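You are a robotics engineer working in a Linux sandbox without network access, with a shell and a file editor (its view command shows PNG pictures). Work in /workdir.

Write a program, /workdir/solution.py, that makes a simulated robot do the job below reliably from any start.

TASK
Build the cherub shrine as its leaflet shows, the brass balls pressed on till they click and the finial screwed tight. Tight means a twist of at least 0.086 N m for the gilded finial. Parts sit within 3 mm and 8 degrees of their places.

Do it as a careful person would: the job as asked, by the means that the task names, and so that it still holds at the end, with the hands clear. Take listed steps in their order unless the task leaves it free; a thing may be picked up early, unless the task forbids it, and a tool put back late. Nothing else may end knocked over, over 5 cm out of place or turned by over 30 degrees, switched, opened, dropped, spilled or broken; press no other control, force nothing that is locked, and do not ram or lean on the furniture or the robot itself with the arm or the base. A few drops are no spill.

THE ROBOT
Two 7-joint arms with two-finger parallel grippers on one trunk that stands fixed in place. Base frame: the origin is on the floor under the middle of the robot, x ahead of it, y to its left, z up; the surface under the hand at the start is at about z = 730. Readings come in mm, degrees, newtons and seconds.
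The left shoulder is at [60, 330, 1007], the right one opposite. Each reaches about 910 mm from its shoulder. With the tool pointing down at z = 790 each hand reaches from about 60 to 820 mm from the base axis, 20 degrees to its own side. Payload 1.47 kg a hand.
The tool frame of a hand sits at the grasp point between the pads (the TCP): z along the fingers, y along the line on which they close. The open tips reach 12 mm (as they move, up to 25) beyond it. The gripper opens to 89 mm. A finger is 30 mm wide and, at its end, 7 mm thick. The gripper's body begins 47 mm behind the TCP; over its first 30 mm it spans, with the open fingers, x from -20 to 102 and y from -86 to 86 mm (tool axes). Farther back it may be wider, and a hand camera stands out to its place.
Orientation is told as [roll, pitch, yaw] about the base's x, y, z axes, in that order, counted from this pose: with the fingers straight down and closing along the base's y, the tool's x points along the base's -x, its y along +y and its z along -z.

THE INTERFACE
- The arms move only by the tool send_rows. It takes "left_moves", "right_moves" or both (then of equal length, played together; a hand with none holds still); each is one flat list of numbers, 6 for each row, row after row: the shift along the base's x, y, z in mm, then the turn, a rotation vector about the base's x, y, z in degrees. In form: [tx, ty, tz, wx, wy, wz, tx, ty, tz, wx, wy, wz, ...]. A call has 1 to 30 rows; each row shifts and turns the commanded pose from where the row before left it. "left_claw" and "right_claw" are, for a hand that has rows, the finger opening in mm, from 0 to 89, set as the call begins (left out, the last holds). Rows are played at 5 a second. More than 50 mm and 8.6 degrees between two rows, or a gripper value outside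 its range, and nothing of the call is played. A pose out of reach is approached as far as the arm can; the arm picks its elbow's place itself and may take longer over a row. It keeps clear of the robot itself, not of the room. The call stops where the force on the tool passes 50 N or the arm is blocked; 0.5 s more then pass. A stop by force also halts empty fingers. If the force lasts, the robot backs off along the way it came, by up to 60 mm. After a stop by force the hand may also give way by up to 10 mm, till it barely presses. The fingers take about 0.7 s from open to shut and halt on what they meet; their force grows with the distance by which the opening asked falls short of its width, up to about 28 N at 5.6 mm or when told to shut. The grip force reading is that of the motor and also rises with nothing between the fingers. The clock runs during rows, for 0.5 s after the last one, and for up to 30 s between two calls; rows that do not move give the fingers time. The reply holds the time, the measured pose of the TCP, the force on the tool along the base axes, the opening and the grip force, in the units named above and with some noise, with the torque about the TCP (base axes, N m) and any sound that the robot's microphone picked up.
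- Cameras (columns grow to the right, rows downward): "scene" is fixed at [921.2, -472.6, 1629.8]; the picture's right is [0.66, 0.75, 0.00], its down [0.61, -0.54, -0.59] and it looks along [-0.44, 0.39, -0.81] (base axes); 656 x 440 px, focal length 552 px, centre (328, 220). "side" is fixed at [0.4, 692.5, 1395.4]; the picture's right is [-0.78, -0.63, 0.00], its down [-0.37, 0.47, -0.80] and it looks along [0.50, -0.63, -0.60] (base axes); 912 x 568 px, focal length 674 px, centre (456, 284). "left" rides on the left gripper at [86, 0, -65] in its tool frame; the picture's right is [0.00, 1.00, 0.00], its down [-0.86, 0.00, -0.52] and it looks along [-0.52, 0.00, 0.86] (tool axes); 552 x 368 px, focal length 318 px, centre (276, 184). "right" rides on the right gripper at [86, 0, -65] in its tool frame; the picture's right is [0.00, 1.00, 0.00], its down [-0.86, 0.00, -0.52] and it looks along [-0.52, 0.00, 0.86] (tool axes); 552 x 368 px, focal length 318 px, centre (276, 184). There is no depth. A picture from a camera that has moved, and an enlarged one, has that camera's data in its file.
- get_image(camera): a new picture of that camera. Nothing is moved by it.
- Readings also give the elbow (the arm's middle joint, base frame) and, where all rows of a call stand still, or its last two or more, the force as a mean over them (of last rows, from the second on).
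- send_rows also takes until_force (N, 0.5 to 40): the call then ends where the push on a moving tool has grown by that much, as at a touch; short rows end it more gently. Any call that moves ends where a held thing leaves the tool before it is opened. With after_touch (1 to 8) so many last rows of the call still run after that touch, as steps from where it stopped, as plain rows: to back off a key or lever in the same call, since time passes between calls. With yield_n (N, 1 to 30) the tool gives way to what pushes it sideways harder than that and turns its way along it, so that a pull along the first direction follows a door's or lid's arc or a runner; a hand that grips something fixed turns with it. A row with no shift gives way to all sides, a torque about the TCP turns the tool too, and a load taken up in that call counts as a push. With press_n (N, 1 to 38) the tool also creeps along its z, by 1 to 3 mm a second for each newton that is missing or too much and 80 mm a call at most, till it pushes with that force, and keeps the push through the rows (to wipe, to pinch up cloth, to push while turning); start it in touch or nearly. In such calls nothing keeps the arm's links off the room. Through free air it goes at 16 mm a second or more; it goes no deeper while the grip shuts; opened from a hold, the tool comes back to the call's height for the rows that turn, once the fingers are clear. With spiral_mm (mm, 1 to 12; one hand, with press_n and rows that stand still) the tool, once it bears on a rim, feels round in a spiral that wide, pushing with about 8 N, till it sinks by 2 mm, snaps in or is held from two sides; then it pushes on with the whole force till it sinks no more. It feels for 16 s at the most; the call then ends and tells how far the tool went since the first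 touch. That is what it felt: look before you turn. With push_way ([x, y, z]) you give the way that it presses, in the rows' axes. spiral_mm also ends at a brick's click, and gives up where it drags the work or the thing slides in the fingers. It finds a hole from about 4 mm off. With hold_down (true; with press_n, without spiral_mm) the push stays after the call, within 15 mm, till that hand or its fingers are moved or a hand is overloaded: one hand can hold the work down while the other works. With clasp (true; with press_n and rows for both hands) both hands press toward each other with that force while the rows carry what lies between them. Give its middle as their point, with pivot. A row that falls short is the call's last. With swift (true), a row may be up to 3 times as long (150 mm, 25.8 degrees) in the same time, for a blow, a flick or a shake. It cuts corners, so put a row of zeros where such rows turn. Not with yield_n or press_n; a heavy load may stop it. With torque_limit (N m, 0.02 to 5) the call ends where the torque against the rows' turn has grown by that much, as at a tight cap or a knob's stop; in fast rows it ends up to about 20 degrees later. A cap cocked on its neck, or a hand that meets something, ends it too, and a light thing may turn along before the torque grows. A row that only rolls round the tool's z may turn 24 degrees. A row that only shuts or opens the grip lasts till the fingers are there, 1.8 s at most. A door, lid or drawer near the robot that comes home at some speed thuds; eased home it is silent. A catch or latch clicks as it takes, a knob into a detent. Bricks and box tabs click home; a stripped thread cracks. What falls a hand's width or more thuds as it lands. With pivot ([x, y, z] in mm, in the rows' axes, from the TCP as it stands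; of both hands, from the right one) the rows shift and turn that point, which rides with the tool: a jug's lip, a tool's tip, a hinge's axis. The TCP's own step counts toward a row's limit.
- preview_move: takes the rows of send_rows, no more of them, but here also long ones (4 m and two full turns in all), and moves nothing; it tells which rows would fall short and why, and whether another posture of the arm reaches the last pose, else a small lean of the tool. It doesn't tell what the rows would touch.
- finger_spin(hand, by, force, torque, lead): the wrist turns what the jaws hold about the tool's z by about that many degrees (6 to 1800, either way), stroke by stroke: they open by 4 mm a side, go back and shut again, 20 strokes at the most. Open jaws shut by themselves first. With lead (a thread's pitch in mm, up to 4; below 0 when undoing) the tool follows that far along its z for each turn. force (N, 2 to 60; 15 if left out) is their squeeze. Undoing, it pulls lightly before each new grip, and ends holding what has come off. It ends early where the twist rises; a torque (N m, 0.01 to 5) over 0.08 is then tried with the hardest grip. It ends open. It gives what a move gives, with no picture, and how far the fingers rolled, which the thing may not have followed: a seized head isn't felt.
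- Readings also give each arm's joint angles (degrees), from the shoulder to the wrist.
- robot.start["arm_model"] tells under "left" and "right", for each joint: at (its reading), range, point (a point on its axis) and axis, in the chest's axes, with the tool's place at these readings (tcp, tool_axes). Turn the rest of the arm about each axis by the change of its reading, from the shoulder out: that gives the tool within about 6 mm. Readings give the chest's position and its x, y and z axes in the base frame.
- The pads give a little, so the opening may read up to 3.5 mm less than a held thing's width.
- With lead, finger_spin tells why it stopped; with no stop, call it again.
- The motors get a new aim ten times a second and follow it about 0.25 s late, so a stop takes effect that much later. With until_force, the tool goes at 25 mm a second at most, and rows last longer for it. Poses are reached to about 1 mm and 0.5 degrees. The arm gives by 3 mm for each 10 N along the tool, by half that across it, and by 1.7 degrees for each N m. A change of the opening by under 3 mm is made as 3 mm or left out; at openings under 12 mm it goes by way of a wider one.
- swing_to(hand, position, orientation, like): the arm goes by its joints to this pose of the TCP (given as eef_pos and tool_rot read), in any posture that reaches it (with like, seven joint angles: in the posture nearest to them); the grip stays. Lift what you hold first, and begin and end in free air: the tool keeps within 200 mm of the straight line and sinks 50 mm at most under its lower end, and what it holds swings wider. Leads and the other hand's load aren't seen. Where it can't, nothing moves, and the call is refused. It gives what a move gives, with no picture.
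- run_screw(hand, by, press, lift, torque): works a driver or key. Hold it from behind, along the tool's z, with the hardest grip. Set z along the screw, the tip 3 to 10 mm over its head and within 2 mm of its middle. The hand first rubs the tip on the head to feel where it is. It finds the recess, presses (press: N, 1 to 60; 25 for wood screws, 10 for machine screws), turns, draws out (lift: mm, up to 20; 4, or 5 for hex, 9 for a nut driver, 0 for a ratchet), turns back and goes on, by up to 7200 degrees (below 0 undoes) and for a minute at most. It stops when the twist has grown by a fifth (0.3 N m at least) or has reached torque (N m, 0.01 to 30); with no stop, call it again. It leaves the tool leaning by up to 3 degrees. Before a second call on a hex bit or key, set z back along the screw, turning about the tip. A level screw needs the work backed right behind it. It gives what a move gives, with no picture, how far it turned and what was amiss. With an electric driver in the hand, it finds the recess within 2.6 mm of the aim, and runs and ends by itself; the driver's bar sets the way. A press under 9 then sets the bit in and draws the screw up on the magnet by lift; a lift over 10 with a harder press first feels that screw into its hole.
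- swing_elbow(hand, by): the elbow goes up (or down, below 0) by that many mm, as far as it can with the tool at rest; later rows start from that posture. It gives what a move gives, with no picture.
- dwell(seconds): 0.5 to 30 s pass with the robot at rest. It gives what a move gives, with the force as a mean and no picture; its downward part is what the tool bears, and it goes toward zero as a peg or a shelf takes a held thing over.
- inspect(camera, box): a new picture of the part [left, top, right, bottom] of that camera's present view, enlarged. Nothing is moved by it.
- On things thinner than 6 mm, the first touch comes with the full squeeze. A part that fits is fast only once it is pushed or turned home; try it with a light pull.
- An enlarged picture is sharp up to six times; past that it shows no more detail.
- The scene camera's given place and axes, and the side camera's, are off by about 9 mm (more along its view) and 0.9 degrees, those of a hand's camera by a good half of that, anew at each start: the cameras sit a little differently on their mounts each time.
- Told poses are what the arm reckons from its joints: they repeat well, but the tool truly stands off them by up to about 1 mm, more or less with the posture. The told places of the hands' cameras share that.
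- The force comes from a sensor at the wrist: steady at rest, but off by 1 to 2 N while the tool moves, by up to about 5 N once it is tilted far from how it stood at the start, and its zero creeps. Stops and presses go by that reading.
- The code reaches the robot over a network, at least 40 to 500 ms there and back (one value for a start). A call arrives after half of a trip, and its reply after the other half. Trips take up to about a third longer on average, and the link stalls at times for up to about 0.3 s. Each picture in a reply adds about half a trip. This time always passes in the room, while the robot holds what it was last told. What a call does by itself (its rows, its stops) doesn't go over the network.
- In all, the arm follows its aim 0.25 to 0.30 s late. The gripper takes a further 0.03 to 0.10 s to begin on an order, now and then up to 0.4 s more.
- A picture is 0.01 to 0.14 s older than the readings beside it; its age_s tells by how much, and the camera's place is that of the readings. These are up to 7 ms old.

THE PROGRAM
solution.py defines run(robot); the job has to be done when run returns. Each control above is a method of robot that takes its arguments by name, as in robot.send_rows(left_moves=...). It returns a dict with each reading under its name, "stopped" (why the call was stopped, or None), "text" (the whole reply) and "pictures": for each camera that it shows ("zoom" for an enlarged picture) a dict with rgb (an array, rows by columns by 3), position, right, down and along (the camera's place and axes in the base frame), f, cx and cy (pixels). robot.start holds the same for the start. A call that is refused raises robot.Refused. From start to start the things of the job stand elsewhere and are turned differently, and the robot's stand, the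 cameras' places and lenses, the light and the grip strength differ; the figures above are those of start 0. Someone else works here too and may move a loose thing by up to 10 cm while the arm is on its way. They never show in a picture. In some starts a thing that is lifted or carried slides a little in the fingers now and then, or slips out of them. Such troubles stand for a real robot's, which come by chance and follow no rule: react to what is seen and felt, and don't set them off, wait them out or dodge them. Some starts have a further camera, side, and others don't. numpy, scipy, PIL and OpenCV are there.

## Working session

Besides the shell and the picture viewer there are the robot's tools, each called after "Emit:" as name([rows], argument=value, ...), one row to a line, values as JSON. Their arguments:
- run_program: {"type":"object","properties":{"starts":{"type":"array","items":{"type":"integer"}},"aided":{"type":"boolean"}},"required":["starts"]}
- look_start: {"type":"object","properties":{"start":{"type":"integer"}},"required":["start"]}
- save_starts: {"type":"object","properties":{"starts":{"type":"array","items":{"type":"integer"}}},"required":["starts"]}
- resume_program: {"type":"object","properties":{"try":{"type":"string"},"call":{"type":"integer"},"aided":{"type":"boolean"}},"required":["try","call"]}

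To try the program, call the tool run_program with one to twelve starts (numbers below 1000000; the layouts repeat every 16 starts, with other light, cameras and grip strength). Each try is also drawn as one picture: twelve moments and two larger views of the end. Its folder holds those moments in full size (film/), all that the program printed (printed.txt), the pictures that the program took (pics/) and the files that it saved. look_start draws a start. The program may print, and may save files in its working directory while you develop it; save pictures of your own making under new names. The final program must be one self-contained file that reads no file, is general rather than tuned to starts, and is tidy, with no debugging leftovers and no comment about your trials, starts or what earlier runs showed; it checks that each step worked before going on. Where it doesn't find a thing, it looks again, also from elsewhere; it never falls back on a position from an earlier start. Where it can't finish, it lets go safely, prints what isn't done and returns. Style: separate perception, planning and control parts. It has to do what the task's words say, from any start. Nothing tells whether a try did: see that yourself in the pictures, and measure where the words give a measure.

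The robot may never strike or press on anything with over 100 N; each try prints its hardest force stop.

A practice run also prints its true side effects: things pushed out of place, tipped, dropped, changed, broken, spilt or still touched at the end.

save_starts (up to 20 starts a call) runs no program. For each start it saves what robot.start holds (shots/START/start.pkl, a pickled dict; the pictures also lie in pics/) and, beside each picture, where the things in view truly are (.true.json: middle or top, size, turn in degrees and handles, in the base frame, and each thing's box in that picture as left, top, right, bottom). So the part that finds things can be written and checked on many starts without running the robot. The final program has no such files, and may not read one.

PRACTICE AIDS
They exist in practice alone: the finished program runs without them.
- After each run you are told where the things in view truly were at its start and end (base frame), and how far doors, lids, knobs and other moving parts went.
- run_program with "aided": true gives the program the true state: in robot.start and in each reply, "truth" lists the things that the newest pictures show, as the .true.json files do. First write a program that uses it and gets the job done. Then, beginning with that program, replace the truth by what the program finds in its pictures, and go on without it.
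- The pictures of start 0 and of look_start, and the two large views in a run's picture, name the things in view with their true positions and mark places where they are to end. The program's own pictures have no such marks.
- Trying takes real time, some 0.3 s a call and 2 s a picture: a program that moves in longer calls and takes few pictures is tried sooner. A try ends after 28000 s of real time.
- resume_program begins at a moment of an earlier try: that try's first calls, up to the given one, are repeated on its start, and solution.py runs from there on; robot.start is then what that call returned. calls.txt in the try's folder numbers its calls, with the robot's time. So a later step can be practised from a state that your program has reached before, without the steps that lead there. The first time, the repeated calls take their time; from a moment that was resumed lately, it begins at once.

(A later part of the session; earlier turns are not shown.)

```bash
cd /workdir; cat src/50_arm.py src/55_grasp.py src/58_route.py
```

```text
# ---------------------------------------------------------------------------
# Planning: the arms' kinematics and the room that they need
# ---------------------------------------------------------------------------


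def signed_angle(first, second, axis):
    return np.degrees(np.arctan2((np.cross(first, second) * axis).sum(-1), (first * second).sum(-1)))


def carried_balls(tools, balls):
    """Balls given in the tool's frame, as they stand at each of many tool poses."""
    placed = np.empty((len(tools), len(balls), 4))
    placed[..., :3] = balls[:, :3] @ tools[:, :3, :3].transpose(0, 2, 1) + tools[:, None, :3, 3]
    placed[..., 3] = balls[:, 3]
    return placed


def clearance(balls, bodies, enough):
    """For each set of balls, the least room to any of the bodies, up to `enough`."""
    room = np.full(len(balls), float(enough))
    if not len(balls):
        return room
    flat = balls.reshape(-1, 4)
    x, y, z, radius = np.ascontiguousarray(flat.T)
    radius = radius + enough
    lows, highs = (x - radius, y - radius, z - radius), (x + radius, y + radius)
    for body in bodies:
        low, high = body.bounds
        near = np.flatnonzero((lows[2] < high[2]) & (lows[0] < high[0]) & (lows[1] < high[1])
                              & (highs[0] > low[0]) & (highs[1] > low[1]))
        if len(near):
            gaps = body.distance(flat[near, :3], radius[near]) - flat[near, 3]
            np.minimum.at(room, near // balls.shape[1], gaps)
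    return room


class Arm:
    """One arm's kinematics. All methods work on many poses or postures at once.

    `refused` are postures that the robot would not take.
    """

    FOLDED = np.array([[0, 0, 0, 180, 0, 0, 0]])

    def __init__(self, side, start):
        model = start["arm_model"][side]
        chest, tool = np.eye(4), np.eye(4)
        chest[:3] = np.c_[np.transpose(start["chest axes"]), start["chest position"]]
        tool[:3] = np.c_[np.transpose(model["tool_axes"]), model["tcp"]]
        axes, points = unit(model["axis"]) @ chest[:3, :3].T, transform(chest, model["point"])
        self.side, self.limits, self.refused = side, np.transpose(model["range"]), []
        self._given, self._tool = np.array(model["at"]), chest @ tool
        self._twists = np.zeros((7, 4, 4))
        self._twists[:, :3, :3] = np.cross(np.eye(3), axes[:, None])
        self._twists[:, :3, 3] = np.cross(points, axes)

        folded = np.concatenate(self._links(self.FOLDED))
        axes = np.einsum("jab,jb->ja", folded[:, :3, :3], axes)
        self.shoulder, elbow, wrist = (transform(folded[joint], points[joint]) for joint in (1, 3, 5))
        tool = folded[6] @ self._tool
        self._signs = np.sign(axes[range(7), (2, 1, 2, 1, 2, 1, 2)]) * (1, 1, 1, -1, -1, 1, -1)
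        self._upper, self._lower, self._last = np.diff([self.shoulder, elbow, wrist, tool[:3, 3]], axis=0) @ (1, 0, 1j)
        self._roll = signed_angle(np.array([0, 1, 0]), tool[:3, 1], -UP)
        covers = {1: [(self.shoulder + (0, 0, z), 85) for z in (100, 200)],
                  3: [(elbow, 95), (elbow + (70, 0, -50), 65), (wrist + (0, 0, 200), 65), (wrist + (0, 0, 120), 70)],
                  4: [(wrist + (0, 40 * side, z), 52) for side in SIDES for z in (0, 60)],
                  5: [(wrist + (self._last.real, 0, z), 55) for z in (0, -35)]}
        self._covers = {joint: np.array([(*transform(inverse(folded[joint]), centre), radius)
                                         for centre, radius in balls]) for joint, balls in covers.items()}

        self.outward = np.sign(self.shoulder[1])
        self.rest = shift(285, 425 * self.outward, 1130) @ turn(z=180) @ DOWN
        self.column = Body(Shape(rod(80, -400, -105)), shift(*self.shoulder))
        hand = carried_balls(self.rest[None], np.array([(0, 0, -10, 65), (30, 0, -110, 100)]))[0]
        balls = np.r_[self.balls(self.postures(self.rest[None])[0])[0], hand, [(*self.shoulder, 130)]]
        half_circle = oval(2, 2)[np.r_[-6:7]]
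        self.parked = Body(Shape(*[Lathe(ball[3] * half_circle, shift(*ball[:3]), sides=8) for ball in balls]), np.eye(4))

    def _links(self, postures):
        angles = np.radians(postures - self._given).T[..., None, None]
        turns = (np.eye(4) + np.sin(angle) * twist + (1 - np.cos(angle)) * (twist @ twist)
                 for angle, twist in zip(angles, self._twists))
        return list(itertools.accumulate(turns, np.matmul))

    def tools(self, postures):
        return self._links(postures)[6] @ self._tool

    def balls(self, postures):
        links = self._links(postures)
        return np.concatenate([carried_balls(links[joint], balls) for joint, balls in self._covers.items()], 1)

    def _reach(self, tools, rolls):
        """The arm, its elbow straight up, when the wrist's hinge lies at given angles round the tool.

        Gives how far the hinge is from square to the forearm, and the arm's directions.
        """
        (x, y, along), cos, sin = tools[:, :3, :3].transpose(2, 0, 1), np.cos(rolls)[..., None], np.sin(rolls)[..., None]
        hinge = cos * y + sin * x
        wrist = tools[:, :3, 3] - self.shoulder + self._last.imag * along + self._last.real * (cos * x - sin * y)
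        aim = np.hypot(wrist[..., 0], wrist[..., 1]) + 1j * wrist[..., 2]
        outward = wrist * (1, 1, 0) / aim.real[..., None]
        upper, lower = abs(self._upper), abs(self._lower)
        bend = np.arccos(np.clip((abs(aim) ** 2 + upper ** 2 - lower ** 2) / (2 * upper * abs(aim)), -1, 1))
        elbow = upper * np.exp(1j * (np.angle(aim) + bend))
        rise = np.angle((aim - elbow) / self._lower)
        forearm = np.sin(rise)[..., None] * outward - np.cos(rise)[..., None] * UP
        return (forearm * hinge).sum(-1), (outward, bend, elbow, rise, forearm, hinge)

    def postures(self, tools):
        """The postures that reach the poses, and how many degrees each keeps from the joints'
        limits, from full stretch and from a locked wrist."""
        step, along = np.pi / 6, tools[:, :3, 2]
        skews, (outward, *_, hinge) = self._reach(tools, step * np.arange(13)[:, None])
        level = np.cross(outward, hinge)[:-1, :, 2] + 2
        crossings = np.diff(np.sign(skews), axis=0)
        rolls = step * (np.argmax([level * (crossings > 0), level * (crossings < 0)], axis=1) + 0.5)
        for span in (step / 2, step / 10, step / 50):
            before, after = self._reach(tools, np.array([rolls - span, rolls + span]))[0]
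            slope = (after - before) / (2 * span) + 1e-9
            rolls -= np.clip((before + after) / (2 * slope), -2 * span, 2 * span)
        skews, (outward, bend, elbow, rise, forearm, hinge) = self._reach(tools, rolls)
        lean = np.angle(elbow / self._upper, deg=True)
        angles = np.stack([np.angle(outward @ (1, 1j, 0), deg=True), -lean, 0 * lean, np.degrees(rise) - lean,
                           signed_angle(np.cross(UP, outward), hinge, forearm), signed_angle(forearm, along, hinge),
                           np.degrees(rolls) - self._roll], -1)
        postures = (self.FOLDED + angles * self._signs + 180) % 360 - 180
        spare = np.min([(postures - self.limits[0]).min(-1), (self.limits[1] - postures).min(-1),
                        2 * np.degrees(bend), 2 * np.degrees(abs(slope)) - 5, 100 - 2e4 * abs(skews)], axis=0)
        for refused in self.refused:
            spare[length((postures - refused) * (1, 1, 1, 0.7, 0.3, 0.3, 0.1)) < 6] = 0
        best = (np.minimum(spare, 15) - 0.05 * abs(postures[..., 4])).argmax(0), range(len(tools))
        return postures[best], spare[best]

    def within_reach(self, tools):
        """The poses, drawn toward the shoulder by up to 40 mm where the arm would be overstretched."""
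        root = tools[:, :3, 3] + self._last.imag * tools[:, :3, 2] - self.shoulder
        across = unit(np.cross(tools[:, :3, 2], np.cross(root, tools[:, :3, 2])))
        excess = length(root - self._last.real * across) - abs(self._upper) - abs(self._lower) + 5
        drawn = tools.copy()
        drawn[:, :3, 3] -= np.clip(1.1 * excess, 0, 40)[:, None] * unit(root * (1, 1, 0))
        return drawn
# ---------------------------------------------------------------------------
# Planning: grasps, and the moves that bring a part to its seat
# ---------------------------------------------------------------------------

TILTS = np.arange(-150, 151, 7.5)
STANDOFF = 70.0
LIFT = 30.0
REGRASP_COST = 25.0


@dataclass(eq=False)
class Grasp:
    """The tool's pose in a part's frame, and the width that it holds."""

    tool: np.ndarray
    width: float
    cost: float

    @property
    def opening(self):
        return min(self.width + 11, WIDEST)


@lru_cache(maxsize=None)
def grasps_of(kind):
    grasps = []
    for grip in kind.grips:
        pads = [(0, depth) for depth in grip.depths] + [(side * aside, grip.depths[-1]) for aside in grip.asides for side in SIDES]
        for flip, (aside, depth) in itertools.product([0] if kind.round else [0, 180], pads):
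            tools = (shift(*grip.centre) @ turn(*grip.turned) @ turn(z=flip) @ DOWN @ [turn(y=tilt) for tilt in TILTS]
                     @ shift(aside, 0, depth - tip_reach(grip.width)))
            room = clearance(carried_balls(tools, hand_balls(grip.width + 5)), [Body(kind.shape, np.eye(4))], 1)
            cost = grip.cost + 0.4 * (grip.depths[0] - depth + abs(aside))
            grasps += [Grasp(tool, grip.width, cost) for tool in tools[room > 0.7]]
    return grasps


def equivalents(thing):
    """The poses that a part can be said to have, given its symmetry and the panel's play in a slot."""
    if thing.kind is PANEL:
        return thing.pose @ [turned(np.eye(4), (lean, 0, 0), 100 * UP) for lean in (0, -2, 2)]
    if not thing.kind.round:
        return thing.pose[None]
    poses = []
    for pose in [thing.pose, thing.pose @ turned(np.eye(4), (180, 0, 0), thing.shape.middle)][:1 + thing.kind.reversible]:
        row, step = (0, 15) if abs(pose[2, 2]) > 0.9 else (2, 180)
        first = np.degrees(np.arctan2(pose[row, 1], pose[row, 0]))
        poses += [pose @ turn(z=first + spin) for spin in range(0, 360, step)]
    return np.array(poses)


def leanings(thing):
    """The poses in which a part can be let go so that it comes to stand as it does.

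    A round part may lean on its rim, since it rights itself.
    """
    if not thing.kind.round or abs(thing.pose[2, 2]) < 0.9:
        return equivalents(thing)
    corners = thing.shape.corners
    rim = corners[corners[:, 2] < 0.1, 0].max()
    most = min(24, 0.6 * np.degrees(np.arctan2(rim, thing.shape.middle[2])))
    return np.concatenate([equivalents(thing) @ turned(np.eye(4), (0, side * most, 0), np.array([side * rim, 0, 0]))
                           for side in (0, *SIDES)])


def robot_bodies(arm, arms):
    """What of the robot is in an arm's way while the other arm rests."""
    return [each.column for each in arms] + [each.parked for each in arms if each is not arm]


def strain(spare):
    """The cost of coming near the end of an arm's range."""
    return np.where(spare > 3, 60 / np.clip(spare, 3, 30) - 2, np.inf)


def access(arm, kind, poses, bodies, sunk):
    """For each grasp of a part: the least cost of the arm's holding it at one of the poses, and the tool's pose.

    The hand comes or goes along its fingers when empty. With the part it goes straight up or
    down, at least as far as the part is `sunk` into its seat.
    """
    grasps = grasps_of(kind)
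    askew = abs(abs(poses[:, 2, 2]) - abs(poses[0, 2, 2])) > 1e-4
    tools = poses @ np.array([grasp.tool for grasp in grasps])[:, None]
    openings = np.repeat([grasp.opening for grasp in grasps], tools.shape[1])
    flat = tools.reshape(-1, 4, 4)
    lean = angle_between(flat[:, :3, 2], -UP)
    spares, rooms, stance = np.full(len(flat), 90.0), np.where(lean < 65, 8.0, 0), np.zeros((len(flat), 7))
    for back, up in ((0, 0), (STANDOFF, 0), (0, sunk + LIFT), (0, sunk + 3), (10, 0), (30, 0)):
        live = np.flatnonzero((rooms > 0.8) & (spares > 3))
        poses = shift(z=up) @ flat[live] @ shift(z=-back)
        if max(back, up - sunk) > 10:
            poses = arm.within_reach(poses)
        postures, spare = arm.postures(poses)
        if not back + up:
            stance[live] = postures
        spares[live] = np.minimum(spares[live], spare * (abs(postures - stance[live]).max(1) < 45))
        for opening in set(openings[live]):
            same = (openings[live] == opening) & (spares[live] > 3)
            balls = np.concatenate([carried_balls(poses[same], hand_balls(opening)), arm.balls(postures[same])], 1)
            room = clearance(balls, bodies, 8) if back + up else 8.0 * (clearance(balls, bodies, 1) > 0.8)
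            rooms[live[same]] = np.minimum(rooms[live[same]], room)
    costs = np.where(rooms > 0.8, 0.1 * lean + strain(spares) + 24 / np.maximum(rooms, 0.8) - 3, np.inf)
    costs = costs.reshape(tools.shape[:2]) + 3 * askew
    return costs.min(1), tools[range(len(tools)), costs.argmin(1)]


@dataclass
class Move:
    """One arm takes a part and leaves it as `goal`."""

    cost: float
    arm: Arm
    thing: Thing
    goal: Thing
    grasp: Grasp
    pick: np.ndarray
    place: np.ndarray


def free_places(scene, thing, count):
    """Places on the board, apart from each other, with room to set a part down and take it again."""
    margin = 0.7 * thing.shape.radius + 25
    axes = [np.arange(-half + margin, half - margin, 12) for half in BOARD.shape.high[:2]]
    places = transform(scene.board.pose, np.stack(np.meshgrid(*axes, 0), -1).reshape(-1, 3))
    others = scene.hiders([scene.board, thing])
    room = np.min([body.distance(places + 8 * UP, 1) for body in others], axis=0) - 0.8 * thing.shape.radius
    others += [scene.seat(step) for step in STEPS[len(scene.shrine):]]
    headroom = np.min([body.distance(places + 120 * UP, 1) for body in others], axis=0)
    merits = np.minimum(room, 50) + 0.4 * np.minimum(headroom, 150) - 0.08 * length(places[:, :2] - (470, 0))
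    merits[room < 12] = -np.inf
    chosen = []
    while len(chosen) < count and np.isfinite(merits.max()):
        chosen.append(places[merits.argmax()])
        merits[length(places - chosen[-1]) < 110] = -np.inf
    return chosen


class Planner:
    """Finds the moves that bring a part to a seat, in the scene as it stands."""

    def __init__(self, scene, arms, seat):
        self.scene, self.arms, self.seat, self._known = scene, arms, seat, {}

    def _access(self, arm, part, thing, variants):
        if (arm, thing, variants) not in self._known:
            bodies = self.scene.bodies([part]) + robot_bodies(arm, self.arms)
            costs, tools = access(arm, thing.kind, variants(thing), bodies, self.scene.sunk(thing))
            if thing is self.seat:
                lean = angle_between(tools[:, :3, 2], -UP)
                costs += 0.012 * lean ** 2
                off_axis = length((tools[:, :3, 3] - thing.middle)[:, :2])
                most = {FINIAL: 2, BALL: 16}.get(thing.kind, np.inf)
                costs[np.maximum(lean, off_axis) > most] = np.inf
            self._known[arm, thing, variants] = costs, tools
        return self._known[arm, thing, variants]

    def holding(self, holder, part, grasp):
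        """Takes note that an arm holds a part already."""
        for arm in self.arms:
            costs = [0 if arm is holder and other is grasp else np.inf for other in grasps_of(part.kind)]
            self._known[arm, part, equivalents] = np.array(costs), [None] * len(costs)

    def move(self, part, start, goal):
        """The cheapest single move of a part from one pose to another."""
        grasps, moves = grasps_of(part.kind), []
        for arm in self.arms:
            taking, picks = self._access(arm, part, start, equivalents)
            leaving, places = self._access(arm, part, goal, equivalents if goal is self.seat else leanings)
            costs = taking + leaving + [grasp.cost for grasp in grasps]
            best = costs.argmin()
            moves.append(Move(costs[best], arm, start, goal, grasps[best], picks[best], places[best]))
        return min(moves, key=lambda move: move.cost)

    def stopovers(self, part, rest):
        """The part as it could be set down on the way."""
        yaws = [0] if part.kind.round and rest == STANDING else range(0, 360, 45)
        return [part.at(shift(*place) @ turn(z=yaw) @ resting(part.kind, rest))
                for place in free_places(self.scene, part, 3) for yaw in yaws]

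    def first_move(self, parts):
        """The first move on the cheapest way of any of the parts to the seat, with the whole way's cost."""
        remaining = {self.seat: 0.0}

        def onward(part, start):
            moves = [self.move(part, start, goal) for goal, cost in remaining.items() if np.isfinite(cost)]
            return min((replace(move, cost=move.cost + remaining[move.goal]) for move in moves), key=lambda move: move.cost)

        for hops, rest in enumerate((STANDING, LYING, None), 1):
            best = min((onward(part, part) for part in parts), key=lambda move: move.cost)
            if best.cost < hops * (REGRASP_COST + 8) or rest not in self.seat.kind.rests:
                return best
            remaining.update({stopover: REGRASP_COST + onward(best.thing, stopover).cost
                              for stopover in self.stopovers(best.thing, rest)})


def one_of_pair(scene, arms, pair):
    """Of two like parts for the next two steps, the one to use first so that the other can follow."""
    first, second = (Planner(scene, arms, scene.seat(step)) for step in STEPS[len(scene.shrine):][:2])
    orders = (pair, pair[::-1])
    return min(orders, key=lambda order: first.first_move(order[:1]).cost + second.first_move(order[1:]).cost)[0]


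def tool_for(held, goal, near):
    """The tool's pose, close to `near`, that brings a part held in its frame to a goal."""
    if not held.kind.round:
        return goal.pose @ inverse(held.pose)
    axis, wanted = (near @ held.pose)[:3, 2], goal.pose[:3, 2]
    tool = turned(near, unit(np.cross(axis, wanted)) * angle_between(axis, wanted))
    return shift(*goal.middle - transform(tool, held.middle)) @ tool
# ---------------------------------------------------------------------------
# Planning: ways through free air, and places to look from
# ---------------------------------------------------------------------------

MARGIN = 25.0


def load_balls(gap, held):
    """Balls that cover the hand and the part in it, in the tool's frame."""
    if held is None:
        return hand_balls(round(gap))
    axes = [np.linspace(low, high, int((high - low) / 30) + 2) for low, high in zip(held.shape.low, held.shape.high)]
    points = transform(held.pose, np.stack(np.meshgrid(*axes), -1).reshape(-1, 3))
    return np.r_[hand_balls(round(gap)), np.c_[points, np.ones(len(points))]]


def room_at(arm, postures, load, bodies):
    balls = np.concatenate([carried_balls(arm.tools(postures), load), arm.balls(postures)], 1)
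    return clearance(balls, bodies, MARGIN)


def swing_is_clear(arm, start, end, load, bodies, margin):
    """Whether the joints can go straight from one posture to another; near its ends the way may be tight."""
    postures = np.linspace(start, end, int(abs(end - start) @ (5, 5, 3, 4, 2, 2, 1) / 6) + 3)
    places, room = arm.tools(postures)[:, :3, 3], room_at(arm, postures, load, bodies)
    needed = np.min([room[index] + 0.2 * length(places - places[index]) for index in (0, -1)], axis=0)
    bulge = length(places - np.linspace(places[0], places[-1], len(places))).max()
    sag = places[[0, -1], 2].min() - places[:, 2].min()
    return bulge < 170 and sag < 35 and (room > 0.85 * np.minimum(needed, margin) - 1).all()


def route(arm, start, goal, load, bodies, margin=MARGIN):
    """The poses through which an arm can swing from a posture to a goal, or None."""
    here = arm.tools(start[None])[0]
    halfway = arm.tools((start + arm.postures(goal[None])[0]) / 2)[0]
    poses = [here, goal]
    for pose, up, inward in itertools.product((here, goal, halfway), (0, 40, 90, 160, 250), (-90, 0, 70, 160)):
        poses.append(shift(*up * UP + inward * unit((arm.shoulder - pose[:3, 3]) * (1, 1, 0))) @ pose)
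    poses += [pose @ shift(z=-back) for pose in (here, goal) for back in (60, 130)]
    poses = np.array(poses + [arm.rest])
    postures, spare = arm.postures(poses)
    postures[0] = start
    usable = (spare > 3) & (room_at(arm, postures, load, bodies) >= margin) | (np.arange(len(poses)) < 2)
    poses, postures = poses[usable], postures[usable]
    places = poses[:, :3, 3]
    times = 1.3 + abs(postures[:, None] - postures).max(-1) / 55 + length(places[:, None] - places) / 200
    checked = set()
    while True:
        totals, next_of = csgraph.dijkstra(times, indices=1, return_predecessors=True)
        if np.isinf(totals[0]):
            return route(arm, start, goal, load, bodies, 0.45 * margin) if margin > 10 else None
        stops = [0]
        while stops[-1] != 1:
            stops.append(next_of[stops[-1]])
        for leg in zip(stops, stops[1:]):
            if leg not in checked and not swing_is_clear(arm, *postures[list(leg)], load, bodies, margin):
                times[leg] = times[leg[::-1]] = np.inf
                break
            checked.add(leg)
        else:
            return poses[stops[1:]]


def viewpoint(arm, start, point, distance, load, bodies, earlier=()):
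    """The cost and the tool's pose of the best look down at a point, from elsewhere than the earlier eyes."""
    slants = [(0, 0)] + list(itertools.product((15, 30, 45), range(0, 360, 45)))
    cameras = np.array([shift(*point) @ turn(z=bearing) @ turn(y=slant) @ turn(z=roll - bearing) @ DOWN @ shift(z=-distance)
                        for slant, bearing in slants for roll in range(0, 360, 30)])
    tools, eyes = cameras @ inverse(CAMERA), cameras[:, :3, 3]
    postures, spare = arm.postures(tools)
    costs = strain(spare) + 0.2 * angle_between(eyes - point, UP) + abs(postures - start).max(1) / 55
    for eye in earlier:
        costs += 0.6 * np.maximum(30 - angle_between(eyes - point, eye - point), 0)
    sights = np.linspace(point + 40 * unit(eyes - point), eyes, 12, axis=1)
    costs += 15 - clearance(np.dstack([sights, np.zeros(sights.shape[:2])]), bodies, 15)
    costs[room_at(arm, postures, load, bodies) < MARGIN] = np.inf
    return costs.min(), tools[costs.argmin()]


def vantages(arm, above, load, bodies):
    """Poses beside the one above a seat, in free air, the nearest first."""
    ahead = turn(z=yaw_of(above))
    offsets = sorted(itertools.product(range(-135, 136, 45), range(-135, 136, 45), (0, 40, 100)), key=length)
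    tools = np.array([shift(*transform(ahead, offset)) @ above for offset in offsets])
    postures, spare = arm.postures(tools)
    usable = (spare > 3) & (abs(postures - postures[0]).max(1) < 60) & (room_at(arm, postures, load, bodies) > 15)
    usable[0] = True
    return tools[usable]
```

```bash
cd /workdir; cat src/70_hand.py src/75_look.py src/80_job.py
```

```text
# ---------------------------------------------------------------------------
# Control: one hand's moves, grip and camera
# ---------------------------------------------------------------------------

COMPLIANCE = np.array([0.15, 0.15, 0.28])


class Setback(Exception):
    """Something didn't go as planned. `lost` is a thing that has to be found again."""

    def __init__(self, message, lost=None):
        super().__init__(message)
        self.lost = lost


class Refusal(Setback):
    """The robot would not do what it was told."""


class Link:
    """The robot's controls, its newest readings and the sounds that it has heard."""

    def __init__(self, robot):
        self.robot, self.readings, self.heard = robot, dict(robot.start), []

    def call(self, control, **arguments):
        try:
            reply = getattr(self.robot, control)(**arguments)
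        except self.robot.Refused as refusal:
            raise Refusal(f"{control} was refused: {refusal}") from refusal
        self.readings.update(reply)
        if reply.get("heard"):
            self.heard.append(str(reply["heard"]))
        return reply


class Hand:
    """A gripper with its camera. `held` is the part in it, in the tool's frame, and `grasp` how it is held."""

    def __init__(self, link, side):
        self.link, self.side, self.arm = link, side, Arm(side, link.readings)
        self.lens = link.readings["pictures"][side]
        self.mount, self.cast, self.held, self.grasp = CAMERA, (0, 0), None, None

    def reading(self, name):
        return np.array(self.link.readings[f"{self.side}_{name}"], float)

    @property
    def tool(self):
        roll, pitch, yaw = self.reading("tool_rot")
        return shift(*self.reading("eef_pos")) @ turn(z=yaw) @ turn(y=pitch) @ turn(x=roll) @ DOWN

    @property
    def gap(self):
        return float(self.reading("finger_gap"))

    @property
    def part(self):
        """The part in the hand, where it is now."""
        return self.held.at(self.tool @ self.held.pose)

    def _move(self, control, **arguments):
        reply = self.link.call(control, **arguments)
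        if self.held and ("left the tool" in (reply["stopped"] or "") or self.gap < 0.4 * self.grasp.width):
            part, self.held = self.part, None
            raise Setback(f"the {part.kind.name} slipped out of the fingers", part)
        return reply

    def play(self, rows, claw=None, **options):
        options[f"{self.side}_moves"] = np.ravel(rows).round(3).tolist()
        if claw is not None:
            options[f"{self.side}_claw"] = float(claw)
        return self._move("send_rows", **options)

    def set_gap(self, opening):
        if abs(opening - self.gap) > 2:
            self.play(np.zeros((2, 6)), opening)

    def way_to(self, goal):
        return np.r_[(goal - self.tool)[:3, 3], turn_between(self.tool, goal)]

    def slide(self, *goals, pace=15.0, **options):
        """Goes straight from pose to pose, by about `pace` mm a row."""
        poses = [self.tool, *goals]
        ways = [np.r_[(end - start)[:3, 3], turn_between(start, end)] for start, end in zip(poses, poses[1:])]
        counts = np.array([max(length(way[:3]) / pace, length(way[3:]) / 5) for way in ways])
        counts = (counts * min(1, (30 - len(ways)) / (counts.sum() + 1e-9))).astype(int) + 1
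        return self.play(np.repeat(ways / counts[:, None], counts, 0), **options)

    def align(self, tool):
        """Edges toward a pose till the held part's foot is within its play of it."""
        foot = self.held.foot
        self.slide(tool, pace=6)
        for _ in range(7):
            if length((transform(tool, foot) - transform(self.tool, foot))[:, :2]).max() < self.held.kind.play:
                break
            self.play([0.6 * self.way_to(tool)])

    def lower(self, depth, force):
        """Goes straight down, slowly where it begins and ends, and stops at a touch."""
        count = int(min(depth, 12 + (depth - 12) / 3)) + 1
        from_end = np.minimum(np.arange(count), np.arange(count)[::-1])
        sizes = np.clip(from_end - 4, 1, 4)
        return self.play(np.outer(sizes / sizes.sum(), (0, 0, -depth, 0, 0, 0)), until_force=force)

    def push_down(self, force):
        """Presses down and eases off again, giving way to the sides so that the push stays straight."""
        for push in (force, 1):
            self.play(np.zeros((8, 6)), press_n=push, push_way=[0, 0, -1], yield_n=1.5)

    def ease(self, free_force):
        """Gives way till the hand bears no more than it did in free air."""
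        for _ in range(2):
            push = self.reading("force") - free_force
            if length(push) > 4:
                self.play([[*push * COMPLIANCE, 0, 0, 0]])

    def let_go(self):
        self.held = None
        self.set_gap(self.grasp.opening)

    def beside(self, tool, back=0.0, up=0.0):
        """A pose behind or above another, as far as the arm reaches."""
        pose = shift(z=up) @ tool @ shift(z=-back)
        return self.arm.within_reach(pose[None])[0]

    def back_off(self):
        tool = self.tool
        self.slide(tool @ shift(z=-10), self.beside(tool, back=30), self.beside(tool, back=STANDOFF))

    def swing(self, goal):
        """Goes to a pose by the joints."""
        angles = Rotation.from_matrix((goal @ DOWN)[:3, :3]).as_euler("xyz", degrees=True)
        posture = self.arm.postures(goal[None])[0][0]
        try:
            reply = self._move("swing_to", hand=self.side, position=goal[:3, 3].tolist(),
                               orientation=angles.tolist(), like=posture.tolist())
        except Refusal:
            if length((goal - self.arm.rest)[:3, 3]) > 150:
                self.arm.refused.append(posture)
            raise
        if length(self.way_to(goal)) > 8:
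            raise Setback(f"the {self.side} arm fell short: {reply['stopped']}")

    def settle(self):
        self._move("dwell", seconds=0.5)

    def picture(self, box=None):
        if box is None:
            return self.link.call("get_image", camera=self.side)["pictures"][self.side]
        return self.link.call("inspect", camera=self.side, box=[float(edge) for edge in box])["pictures"]["zoom"]

    def view(self, box=None):
        picture, tool = self.picture(box), self.tool
        axes = np.column_stack([picture[axis] for axis in ("right", "down", "along")])
        tool[:3, :3] = Rotation.from_matrix(axes @ CAMERA[:3, :3].T).as_matrix()
        return self.view_at(tool, picture)

    def view_at(self, tool, picture):
        hiders = fingers(self.gap, tool) + ([self.held.at(tool @ self.held.pose)] if self.held else [])
        return View(picture, tool @ self.mount, hiders, cast=self.cast)

    def close_up(self, points, margin=25):
        return self.view(self.box_around(points, margin))

    def box_around(self, points, margin):
        """The part of the camera's view, shaped like the whole, that shows points with a margin in pixels."""
        pixels = View(self.lens, self.tool @ self.mount).project(points)
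        whole = np.array(self.lens["rgb"].shape[1::-1])
        low, high = np.clip([pixels.min(0) - margin, pixels.max(0) + margin], 0, whole)
        size = whole * np.clip(((high - low) / whole).max(), 1 / 5, 1)
        corner = np.clip((low + high - size) / 2, 0, whole - size)
        return np.r_[corner, corner + size]
# ---------------------------------------------------------------------------
# Control: getting about and looking for things
# ---------------------------------------------------------------------------

QUARTERS = [(left, top, left + 288, top + 192) for top in (0, 176) for left in (0, 264)]
ROUND_THE_BOARD = [(-110, 120), (-110, 360), (130, 360), (110, 120),
                   (110, -120), (110, -330), (-110, -330), (-110, -120)]
ROUND_THE_TABLE = [(0, -240), (-100, -480), (130, -480), (200, -220), (0, 0), (-150, 0),
                   (200, 0), (200, 240), (0, 240), (0, 420)]


class Workplace:
    """The two hands and what they know of the scene. One hand works at a time while the other rests."""

    def __init__(self, robot):
        link = Link(robot)
        self.hands = {hand.arm: hand for hand in (Hand(link, "left"), Hand(link, "right"))}
        self.scene = None

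    def obstacles(self, hand):
        return self.scene.bodies() + robot_bodies(hand.arm, self.hands)

    def travel(self, hand, goal):
        load = load_balls(hand.gap, hand.held)
        poses = route(hand.arm, hand.reading("joint angles"), goal, load, self.obstacles(hand))
        if poses is None:
            raise Setback(f"the {hand.side} arm has no clear way")
        for pose in poses:
            hand.swing(pose)

    def park(self, hand):
        if length(hand.way_to(hand.arm.rest)) > 10:
            self.travel(hand, hand.arm.rest)

    def go(self, hand, goal):
        for other in self.hands.values():
            if other is not hand:
                self.park(other)
        if length(hand.way_to(goal)) > 2:
            self.travel(hand, goal)
            hand.settle()

    def get_ready(self):
        """Calibrates the cameras on the fingers and finds the bench."""
        ahead, down = [], []
        for hand in self.hands.values():
            hand.swing(shift(400, 170 * hand.arm.outward, 1180) @ DOWN @ turn(y=-40))
        for hand in self.hands.values():
            shots = []
            for gap, box in ((60, (96, 128, 456, 368)), (25, (141, 188, 411, 368))):
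                hand.set_gap(gap)
                shots.append((hand.view(box), hand.gap))
            hand.mount = camera_mount(shots)
            ahead.append(hand.view())
        for x, y, z in ((330, 170, 1180), (380, 260, 1230), (300, 120, 1250)):
            for hand in self.hands.values():
                hand.slide(shift(x, y * hand.arm.outward, z) @ DOWN, claw=15)
                hand.settle()
                down.append(hand.view())
                hand.cast = down[-1].cast = colour_cast(down[-1])
            self.scene = find_bench(down, ahead)
            if self.scene:
                return
        raise Setback("the board and the leaflet aren't in sight")

    def look_at(self, point, distance, earlier=(), boxes=(None,)):
        options = {hand: viewpoint(arm, hand.reading("joint angles"), point, distance, hand_balls(WIDEST),
                                   self.obstacles(hand), earlier) for arm, hand in self.hands.items() if not hand.held}
        hand = min(options, key=lambda hand: options[hand][0] + 3 * (length(hand.way_to(hand.arm.rest)) < 10))
        cost, tool = options[hand]
        if np.isinf(cost):
            return []
        self.go(hand, tool)
        return [hand.view(box) for box in boxes]

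    def look_round(self, point, distance, count=3):
        """Views of a point from different sides."""
        views = []
        for _ in range(count):
            views += self.look_at(point, distance, [view.eye for view in views])
        return views

    def survey(self, stations):
        views = []
        for station in stations:
            views += self.look_at(transform(self.scene.board.pose, (*station, 0)), 400, boxes=QUARTERS)
        for view in views:
            view.doubt = 0.6
        self.scene.take_stock(views, self.scene.board.middle, 800)

    def search(self, thing, radius):
        """Forgets a thing and looks closely at what lies round its place."""
        if thing in self.scene.loose:
            self.scene.loose.remove(thing)
        centre = np.r_[thing.middle[:2], LEVELS[1] + 0.5 * thing.shape.radius]
        self.scene.take_stock(self.look_round(centre, 170 + 0.8 * radius + 1.5 * thing.shape.radius), centre, radius)

    def surplus(self):
        return self.scene.surplus([hand.held for hand in self.hands.values() if hand.held])

    def review(self):
        """While parts are missing, looks closely at what may have been mistaken or passed over."""
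        visited = []
        while -self.surplus() and len(visited) < 7:
            surplus = self.surplus()
            colours = {kind.colour for kind in -surplus}
            large = any(kind in LARGE for kind in -surplus)
            suspects = sorted((thing for thing in self.scene.loose if surplus[thing.kind] > 0),
                              key=lambda thing: thing.support)
            suspects[2:2] = [doubt for doubt in self.scene.doubts
                             if doubt.kind.colour in colours or large and doubt.kind in LARGE][:3]
            suspects = [thing for thing in suspects if all(length(thing.middle - place) > 25 for place in visited)]
            if not suspects:
                break
            visited.append(suspects[0].middle)
            self.search(suspects[0], 50)

    def find_again(self, thing):
        """Finds a thing that has been moved or dropped."""
        if thing.kind is not PLINTH:
            self.search(thing, 170)
            self.review()
        elif not any(self.scene.find_shrine(self.look_round(thing.middle, distance)) for distance in (400, 480)):
            raise Setback("the shrine is nowhere to be seen", thing)

    def hunt(self, kind):
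        """Goes over the table till a part of a kind is known."""
        for stations in (ROUND_THE_BOARD, ROUND_THE_TABLE):
            self.survey(stations)
            self.review()
            if not -self.surplus():
                break
        if not any(thing.kind is kind for thing in (*self.scene.loose, *self.scene.shrine[:1])):
            raise Setback(f"no {kind.name} is to be seen")
# ---------------------------------------------------------------------------
# Control: taking and seating the parts, and the job as a whole
# ---------------------------------------------------------------------------

HOVER = 3.0
PRESSES = (27, 38, 38, 38)
TIGHTENING = 0.11
LEAST_SCREWING = 1000
MOST_SETBACKS = 10


class Builder(Workplace):
    """Carries out the leaflet's steps. `setbacks` counts those of the present step."""

    def __init__(self, robot):
        super().__init__(robot)
        self.setbacks, self.faults = 0, []

    def pick(self, hand, move):
        thing, scene, name = move.thing, self.scene, move.thing.kind.name
        self.go(hand, hand.beside(move.pick, back=STANDOFF))
        hand.set_gap(move.grasp.opening)
        view, hiders = hand.close_up(thing.corners), scene.hiders([thing])
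        seen, result = recognise([thing], [view], hiders, 2)
        if seen.support < 0.3:
            raise Setback(f"the {name} isn't where it was", thing)
        other, rival = recognise([seen.reversed()], [view], hiders, 2)
        if rival.support > result.support + 0.08 and thing.kind in (BALL, CUP, CANDLE, DECK):
            scene.loose[scene.loose.index(thing)] = other
            raise Setback(f"the {name} lies the other way round")
        tool = min(equivalents(seen) @ move.grasp.tool, key=lambda tool: length(turn_between(tool, move.pick)))
        hand.slide(hand.beside(tool, back=50))
        hand.slide(hand.beside(tool, back=30), tool @ shift(z=-10), tool, pace=4, until_force=6)
        if length(hand.way_to(tool)[:3]) > 3:
            raise Setback(f"the fingers met something above the {name}", thing)
        hand.set_gap(0)
        if not max(move.grasp.width - 4, 1) < hand.gap < move.grasp.width + 2.5:
            raise Setback(f"the fingers missed the {name}", thing)
        off = (inverse(hand.tool) @ tool)[:3, 3] * (1, 0, 1)
        hand.held, hand.grasp = seen.at(shift(*off) @ inverse(move.grasp.tool)), move.grasp
        scene.loose.remove(thing)
        self.lift(hand, scene.sunk(seen))

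    def lift(self, hand, sunk):
        tool = hand.tool
        hand.slide(shift(z=sunk + 3) @ tool, hand.beside(tool, up=sunk + LIFT), pace=7)

    def check_hold(self, hand):
        """Measures how the part sits between the fingers."""
        view = hand.close_up(hand.part.corners).from_tool(hand.mount, fingers(hand.gap))
        steady, slid = (fit_held(hand.held, view, hand.gap, reach) for reach in (1, 5))
        best = slid if slid.support > steady.support + 0.02 else steady
        if best.support > 0.25:
            hand.held = hand.held.at(best.pose)

    def set_down(self, hand, move):
        self.go(hand, hand.beside(move.place, up=STAND_DEPTH + LIFT))
        self.check_hold(hand)
        tool = tool_for(hand.held, move.goal.at(move.place @ inverse(move.grasp.tool)), move.place)
        hand.slide(shift(z=6) @ tool)
        hand.lower(9, 2.5)
        self.scene.loose.append(move.goal)
        hand.let_go()
        hand.back_off()

    def vantage(self, hand, above, step):
        """A pose that shows the shrine well, and the foot of a dark part against the bright board."""
        scene, rated = self.scene, []
        hosts = [scene.shrine[number] for number in {0, step.host} if not STEPS[number].kind.round]
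        for tool in vantages(hand.arm, above, load_balls(hand.gap, hand.held), self.obstacles(hand)):
            view = hand.view_at(tool, hand.lens)
            merit = min(firmness(host, view, scene.hiders([host]), above[:3, 3]) / 15 for host in hosts)
            if step.kind in (PANEL, MEDALLION):
                foot = transform(tool, hand.held.foot)
                backdrop = view.on_level(view.project(foot[length(foot - view.eye).argsort()[:2]]), LEVELS[1] + 20)
                merit = min(merit, 0.5 + scene.shrine[0].distance(backdrop).min() / 20)
            if merit >= 1:
                return tool
            rated.append((merit, tool))
        return max(rated, key=lambda pair: pair[0])[1]

    def aim(self, hand, step, near):
        """Measures the part and its seat, and brings the one close above the other."""
        scene, kind = self.scene, step.kind
        self.go(hand, self.vantage(hand, hand.beside(near, up=kind.engagement + LIFT), step))
        views = [hand.view()]
        if not scene.follow_host(0, views, (1, 4)):
            raise Setback("the shrine isn't where it was", scene.shrine[0])
        self.check_hold(hand)
        if step.host:
            views.append(hand.close_up(scene.seat(step).foot + kind.engagement * UP, 40))
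            scene.follow_host(step.host, views, (1, 3))
        home = tool_for(hand.held, scene.seat(step), near)
        if length(hand.way_to(hand.beside(home, up=kind.engagement + LIFT))[:3]) > 20:
            self.travel(hand, hand.beside(home, up=kind.engagement + LIFT))
        hand.slide(shift(z=kind.engagement + 9) @ home, pace=8)
        hand.settle()
        close = hand.close_up(np.r_[hand.part.foot, scene.seat(step).foot + kind.engagement * UP], 30)
        close.doubt = 0
        hand.held = hand.held.at(fit_held(hand.held, close.from_tool(hand.mount, fingers(hand.gap)), hand.gap, 0.3).pose)
        scene.follow_host(step.host, [*views, close], (0.6,))

    def insert(self, hand, step, near):
        """Lowers the part into its seat, trying a little to the side whenever it lands on the rim."""
        kind = step.kind
        home = tool_for(hand.held, self.scene.seat(step), near)
        eye, foot = (hand.tool @ hand.mount)[:3, 3], hand.part.foot
        sight = foot[length(foot - eye).argmin()] - eye
        correction = np.zeros(2)
        for attempt in range(2 if kind in LARGE else 9):
            aside = 0.4 * np.sqrt(max(attempt - 1, 0)) * np.exp(2.4j * (attempt + self.setbacks))
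            hand.align(shift(*correction + (aside.real, aside.imag), kind.engagement + HOVER) @ home)
            hand.lower(1.5 - hand.way_to(home)[2], 7 if kind.round else 3)
            height = -hand.way_to(home)[2]
            print("  peck", kind.name, attempt, hand.way_to(home).round(2))
            if height < {BALL: 5, FINIAL: 10.5}.get(kind, 0.35 * kind.engagement):
                return
            # The camera can't tell distances well, so a miss in height is a miss along its line of sight.
            correction = np.clip(height - kind.engagement, -1, 4) * sight[:2] / sight[2]
            hand.slide(shift(z=max(kind.engagement - height, 0) + HOVER) @ hand.tool, pace=3)
        raise Setback(f"the {kind.name} doesn't go into its seat")

    def press_on(self, hand, ball):
        """Presses a ball down with the shut fingertips, harder each time, and tells whether it has clicked."""
        tool = hand.tool
        touching = shift(*ball.middle - transform(tool, (tip_reach(0) + 10) * UP)) @ tool
        hand.slide(tool @ shift(z=-20), shift(z=3) @ touching, pace=8)
        hand.set_gap(0)
        for force in PRESSES:
            hand.push_down(force)
            sounds = " ".join(hand.link.heard)
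            if sounds.rfind("snap") > sounds.rfind("pop"):
                return True
        return False

    def screw_on(self, hand):
        """Spins the finial down and tells whether it has come tight. If it binds early, it is started anew."""
        rolled = 0
        for _ in range(7):
            reply = hand.link.call("finger_spin", hand=hand.side, by=1440, torque=TIGHTENING, lead=1)
            rolled += reply["fingers rolled"]
            if "torque asked for" not in (reply["stopped"] or ""):
                continue
            if rolled > LEAST_SCREWING:
                return True
            hand.link.call("finger_spin", hand=hand.side, by=-rolled - 90, lead=-1)
            rolled = 0
        return False

    def check_seat(self, hand, step):
        """Looks at a part that has been let go in its seat, from all round if in doubt, and gives it as it sits."""
        scene, seat = self.scene, self.scene.seat(step)
        if step.kind is not BALL and (part := scene.glance_at(step, hand.close_up(seat.corners))):
            return part
        views = self.look_round(seat.middle, 190 + 1.5 * seat.shape.radius)
        for host in sorted({0, step.host}):
            scene.follow_host(host, views, (1, 4))
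        part, seat = scene.examine(step, views), scene.seat(step)
        if part.support < 0.3:
            raise Setback(f"the {step.kind.name} isn't in its seat", seat)
        if length(part.middle - seat.middle) > (1.8 if step.kind is BALL else 3.5) or part.angle_to(seat.pose) > 7:
            scene.loose.append(part)
            raise Setback(f"the {step.kind.name} hasn't gone home")
        return part

    def seat(self, hand, step, near):
        """Puts the part in the hand into its seat, makes it fast if it is meant to be, and adds it to the shrine."""
        self.aim(hand, step, near)
        free_force = hand.reading("force")
        hand.link.heard.clear()
        self.insert(hand, step, near)
        hand.ease(free_force)
        part = hand.part
        tight = step.kind is FINIAL and self.screw_on(hand)
        hand.let_go()
        clicked = step.kind is BALL and self.press_on(hand, part)
        hand.back_off()
        self.scene.shrine.append(self.scene.seat(step) if tight or clicked else self.check_seat(hand, step))
        if step.kind is FINIAL and not tight:
            self.faults.append("tightening the finial")

    def put_aside(self, hand):
        """Sets the part in the hand down on a free place, as it is held, and gives it."""
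        part = hand.part
        base = np.r_[part.middle[:2], part.bounds[0][2]]
        tools = np.array([shift(*place - base + LIFT * UP) @ hand.tool for place in free_places(self.scene, part, 8)])
        postures, spare = hand.arm.postures(tools.reshape(-1, 4, 4))
        room = room_at(hand.arm, postures, load_balls(hand.gap, hand.held), self.obstacles(hand))
        usable = tools[(spare > 8) & (room > 15)]
        if not len(usable):
            raise Setback(f"there is no room to put the {part.kind.name} down")
        self.go(hand, usable[0])
        hand.lower(LIFT + 5, 2.5)
        part = hand.part
        hand.let_go()
        hand.back_off()
        return part

    def do(self, step):
        """Brings a step's part into its seat, or one move nearer to it."""
        scene = self.scene
        holders = [hand for hand in self.hands.values() if hand.held]
        parts = [hand.part for hand in holders] or [thing for thing in scene.loose if thing.kind is step.kind]
        if not parts:
            return self.hunt(step.kind)
        if step.kind is WING and len(parts) == 2 and not self.surplus()[WING]:
            parts = [one_of_pair(scene, list(self.hands), parts)]
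        planner = Planner(scene, list(self.hands), scene.seat(step))
        for hand in holders:
            planner.holding(hand.arm, parts[0], hand.grasp)
        move = planner.first_move(parts)
        if np.isinf(move.cost):
            raise Setback(f"there is no way to bring the {step.kind.name} to its seat", None if holders else parts[0])
        hand = self.hands[move.arm]
        if not holders:
            self.pick(hand, move)
        if move.goal is planner.seat:
            return self.seat(hand, step, move.place)
        return self.set_down(hand, move)

    def get_clear(self):
        """Takes a hand that is in among the things back into free air."""
        for hand in self.hands.values():
            balls = carried_balls(hand.tool[None], load_balls(hand.gap, hand.held))
            if clearance(balls, self.scene.bodies(), MARGIN)[0] < 12:
                if hand.held:
                    self.lift(hand, 0)
                else:
                    hand.set_gap(min(hand.gap + 8, WIDEST))
                    hand.back_off()

    def recover(self, setback):
        """Gets ready to go on after a setback. A part that keeps giving trouble is put down and looked at anew."""
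        self.get_clear()
        if setback.lost:
            self.find_again(setback.lost)
        for hand in self.hands.values():
            if hand.held and STANDING in hand.held.kind.rests and self.setbacks % 3 == 0:
                self.find_again(self.put_aside(hand))

    def build(self):
        setback = None
        while (done := len(self.scene.shrine)) < len(STEPS):
            try:
                if setback:
                    self.recover(setback)
                setback = None
                self.do(STEPS[done])
            except Setback as trouble:
                print(f"Step {done}: {trouble}.")
                setback, self.setbacks = trouble, self.setbacks + 1
                if self.setbacks > MOST_SETBACKS:
                    return
            if len(self.scene.shrine) > done:
                self.setbacks = 0

    def finish(self):
        """Empties the hands and takes them away."""
        self.get_clear()
        for hand in self.hands.values():
            if hand.held:
                self.put_aside(hand)
        for hand in self.hands.values():
            self.park(hand)


def run(robot):
    builder = Builder(robot)
    try:
        builder.get_ready()
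        builder.build()
        builder.finish()
    except Setback as trouble:
        print(f"Stopped: {trouble}.")
    done = len(builder.scene.shrine) if builder.scene else 0
    undone = builder.faults + [f"seating the {step.kind.name}" for step in STEPS[max(done, 1):]]
    print(f"Not done: {', '.join(undone)}." if undone else "The shrine is built.")
```

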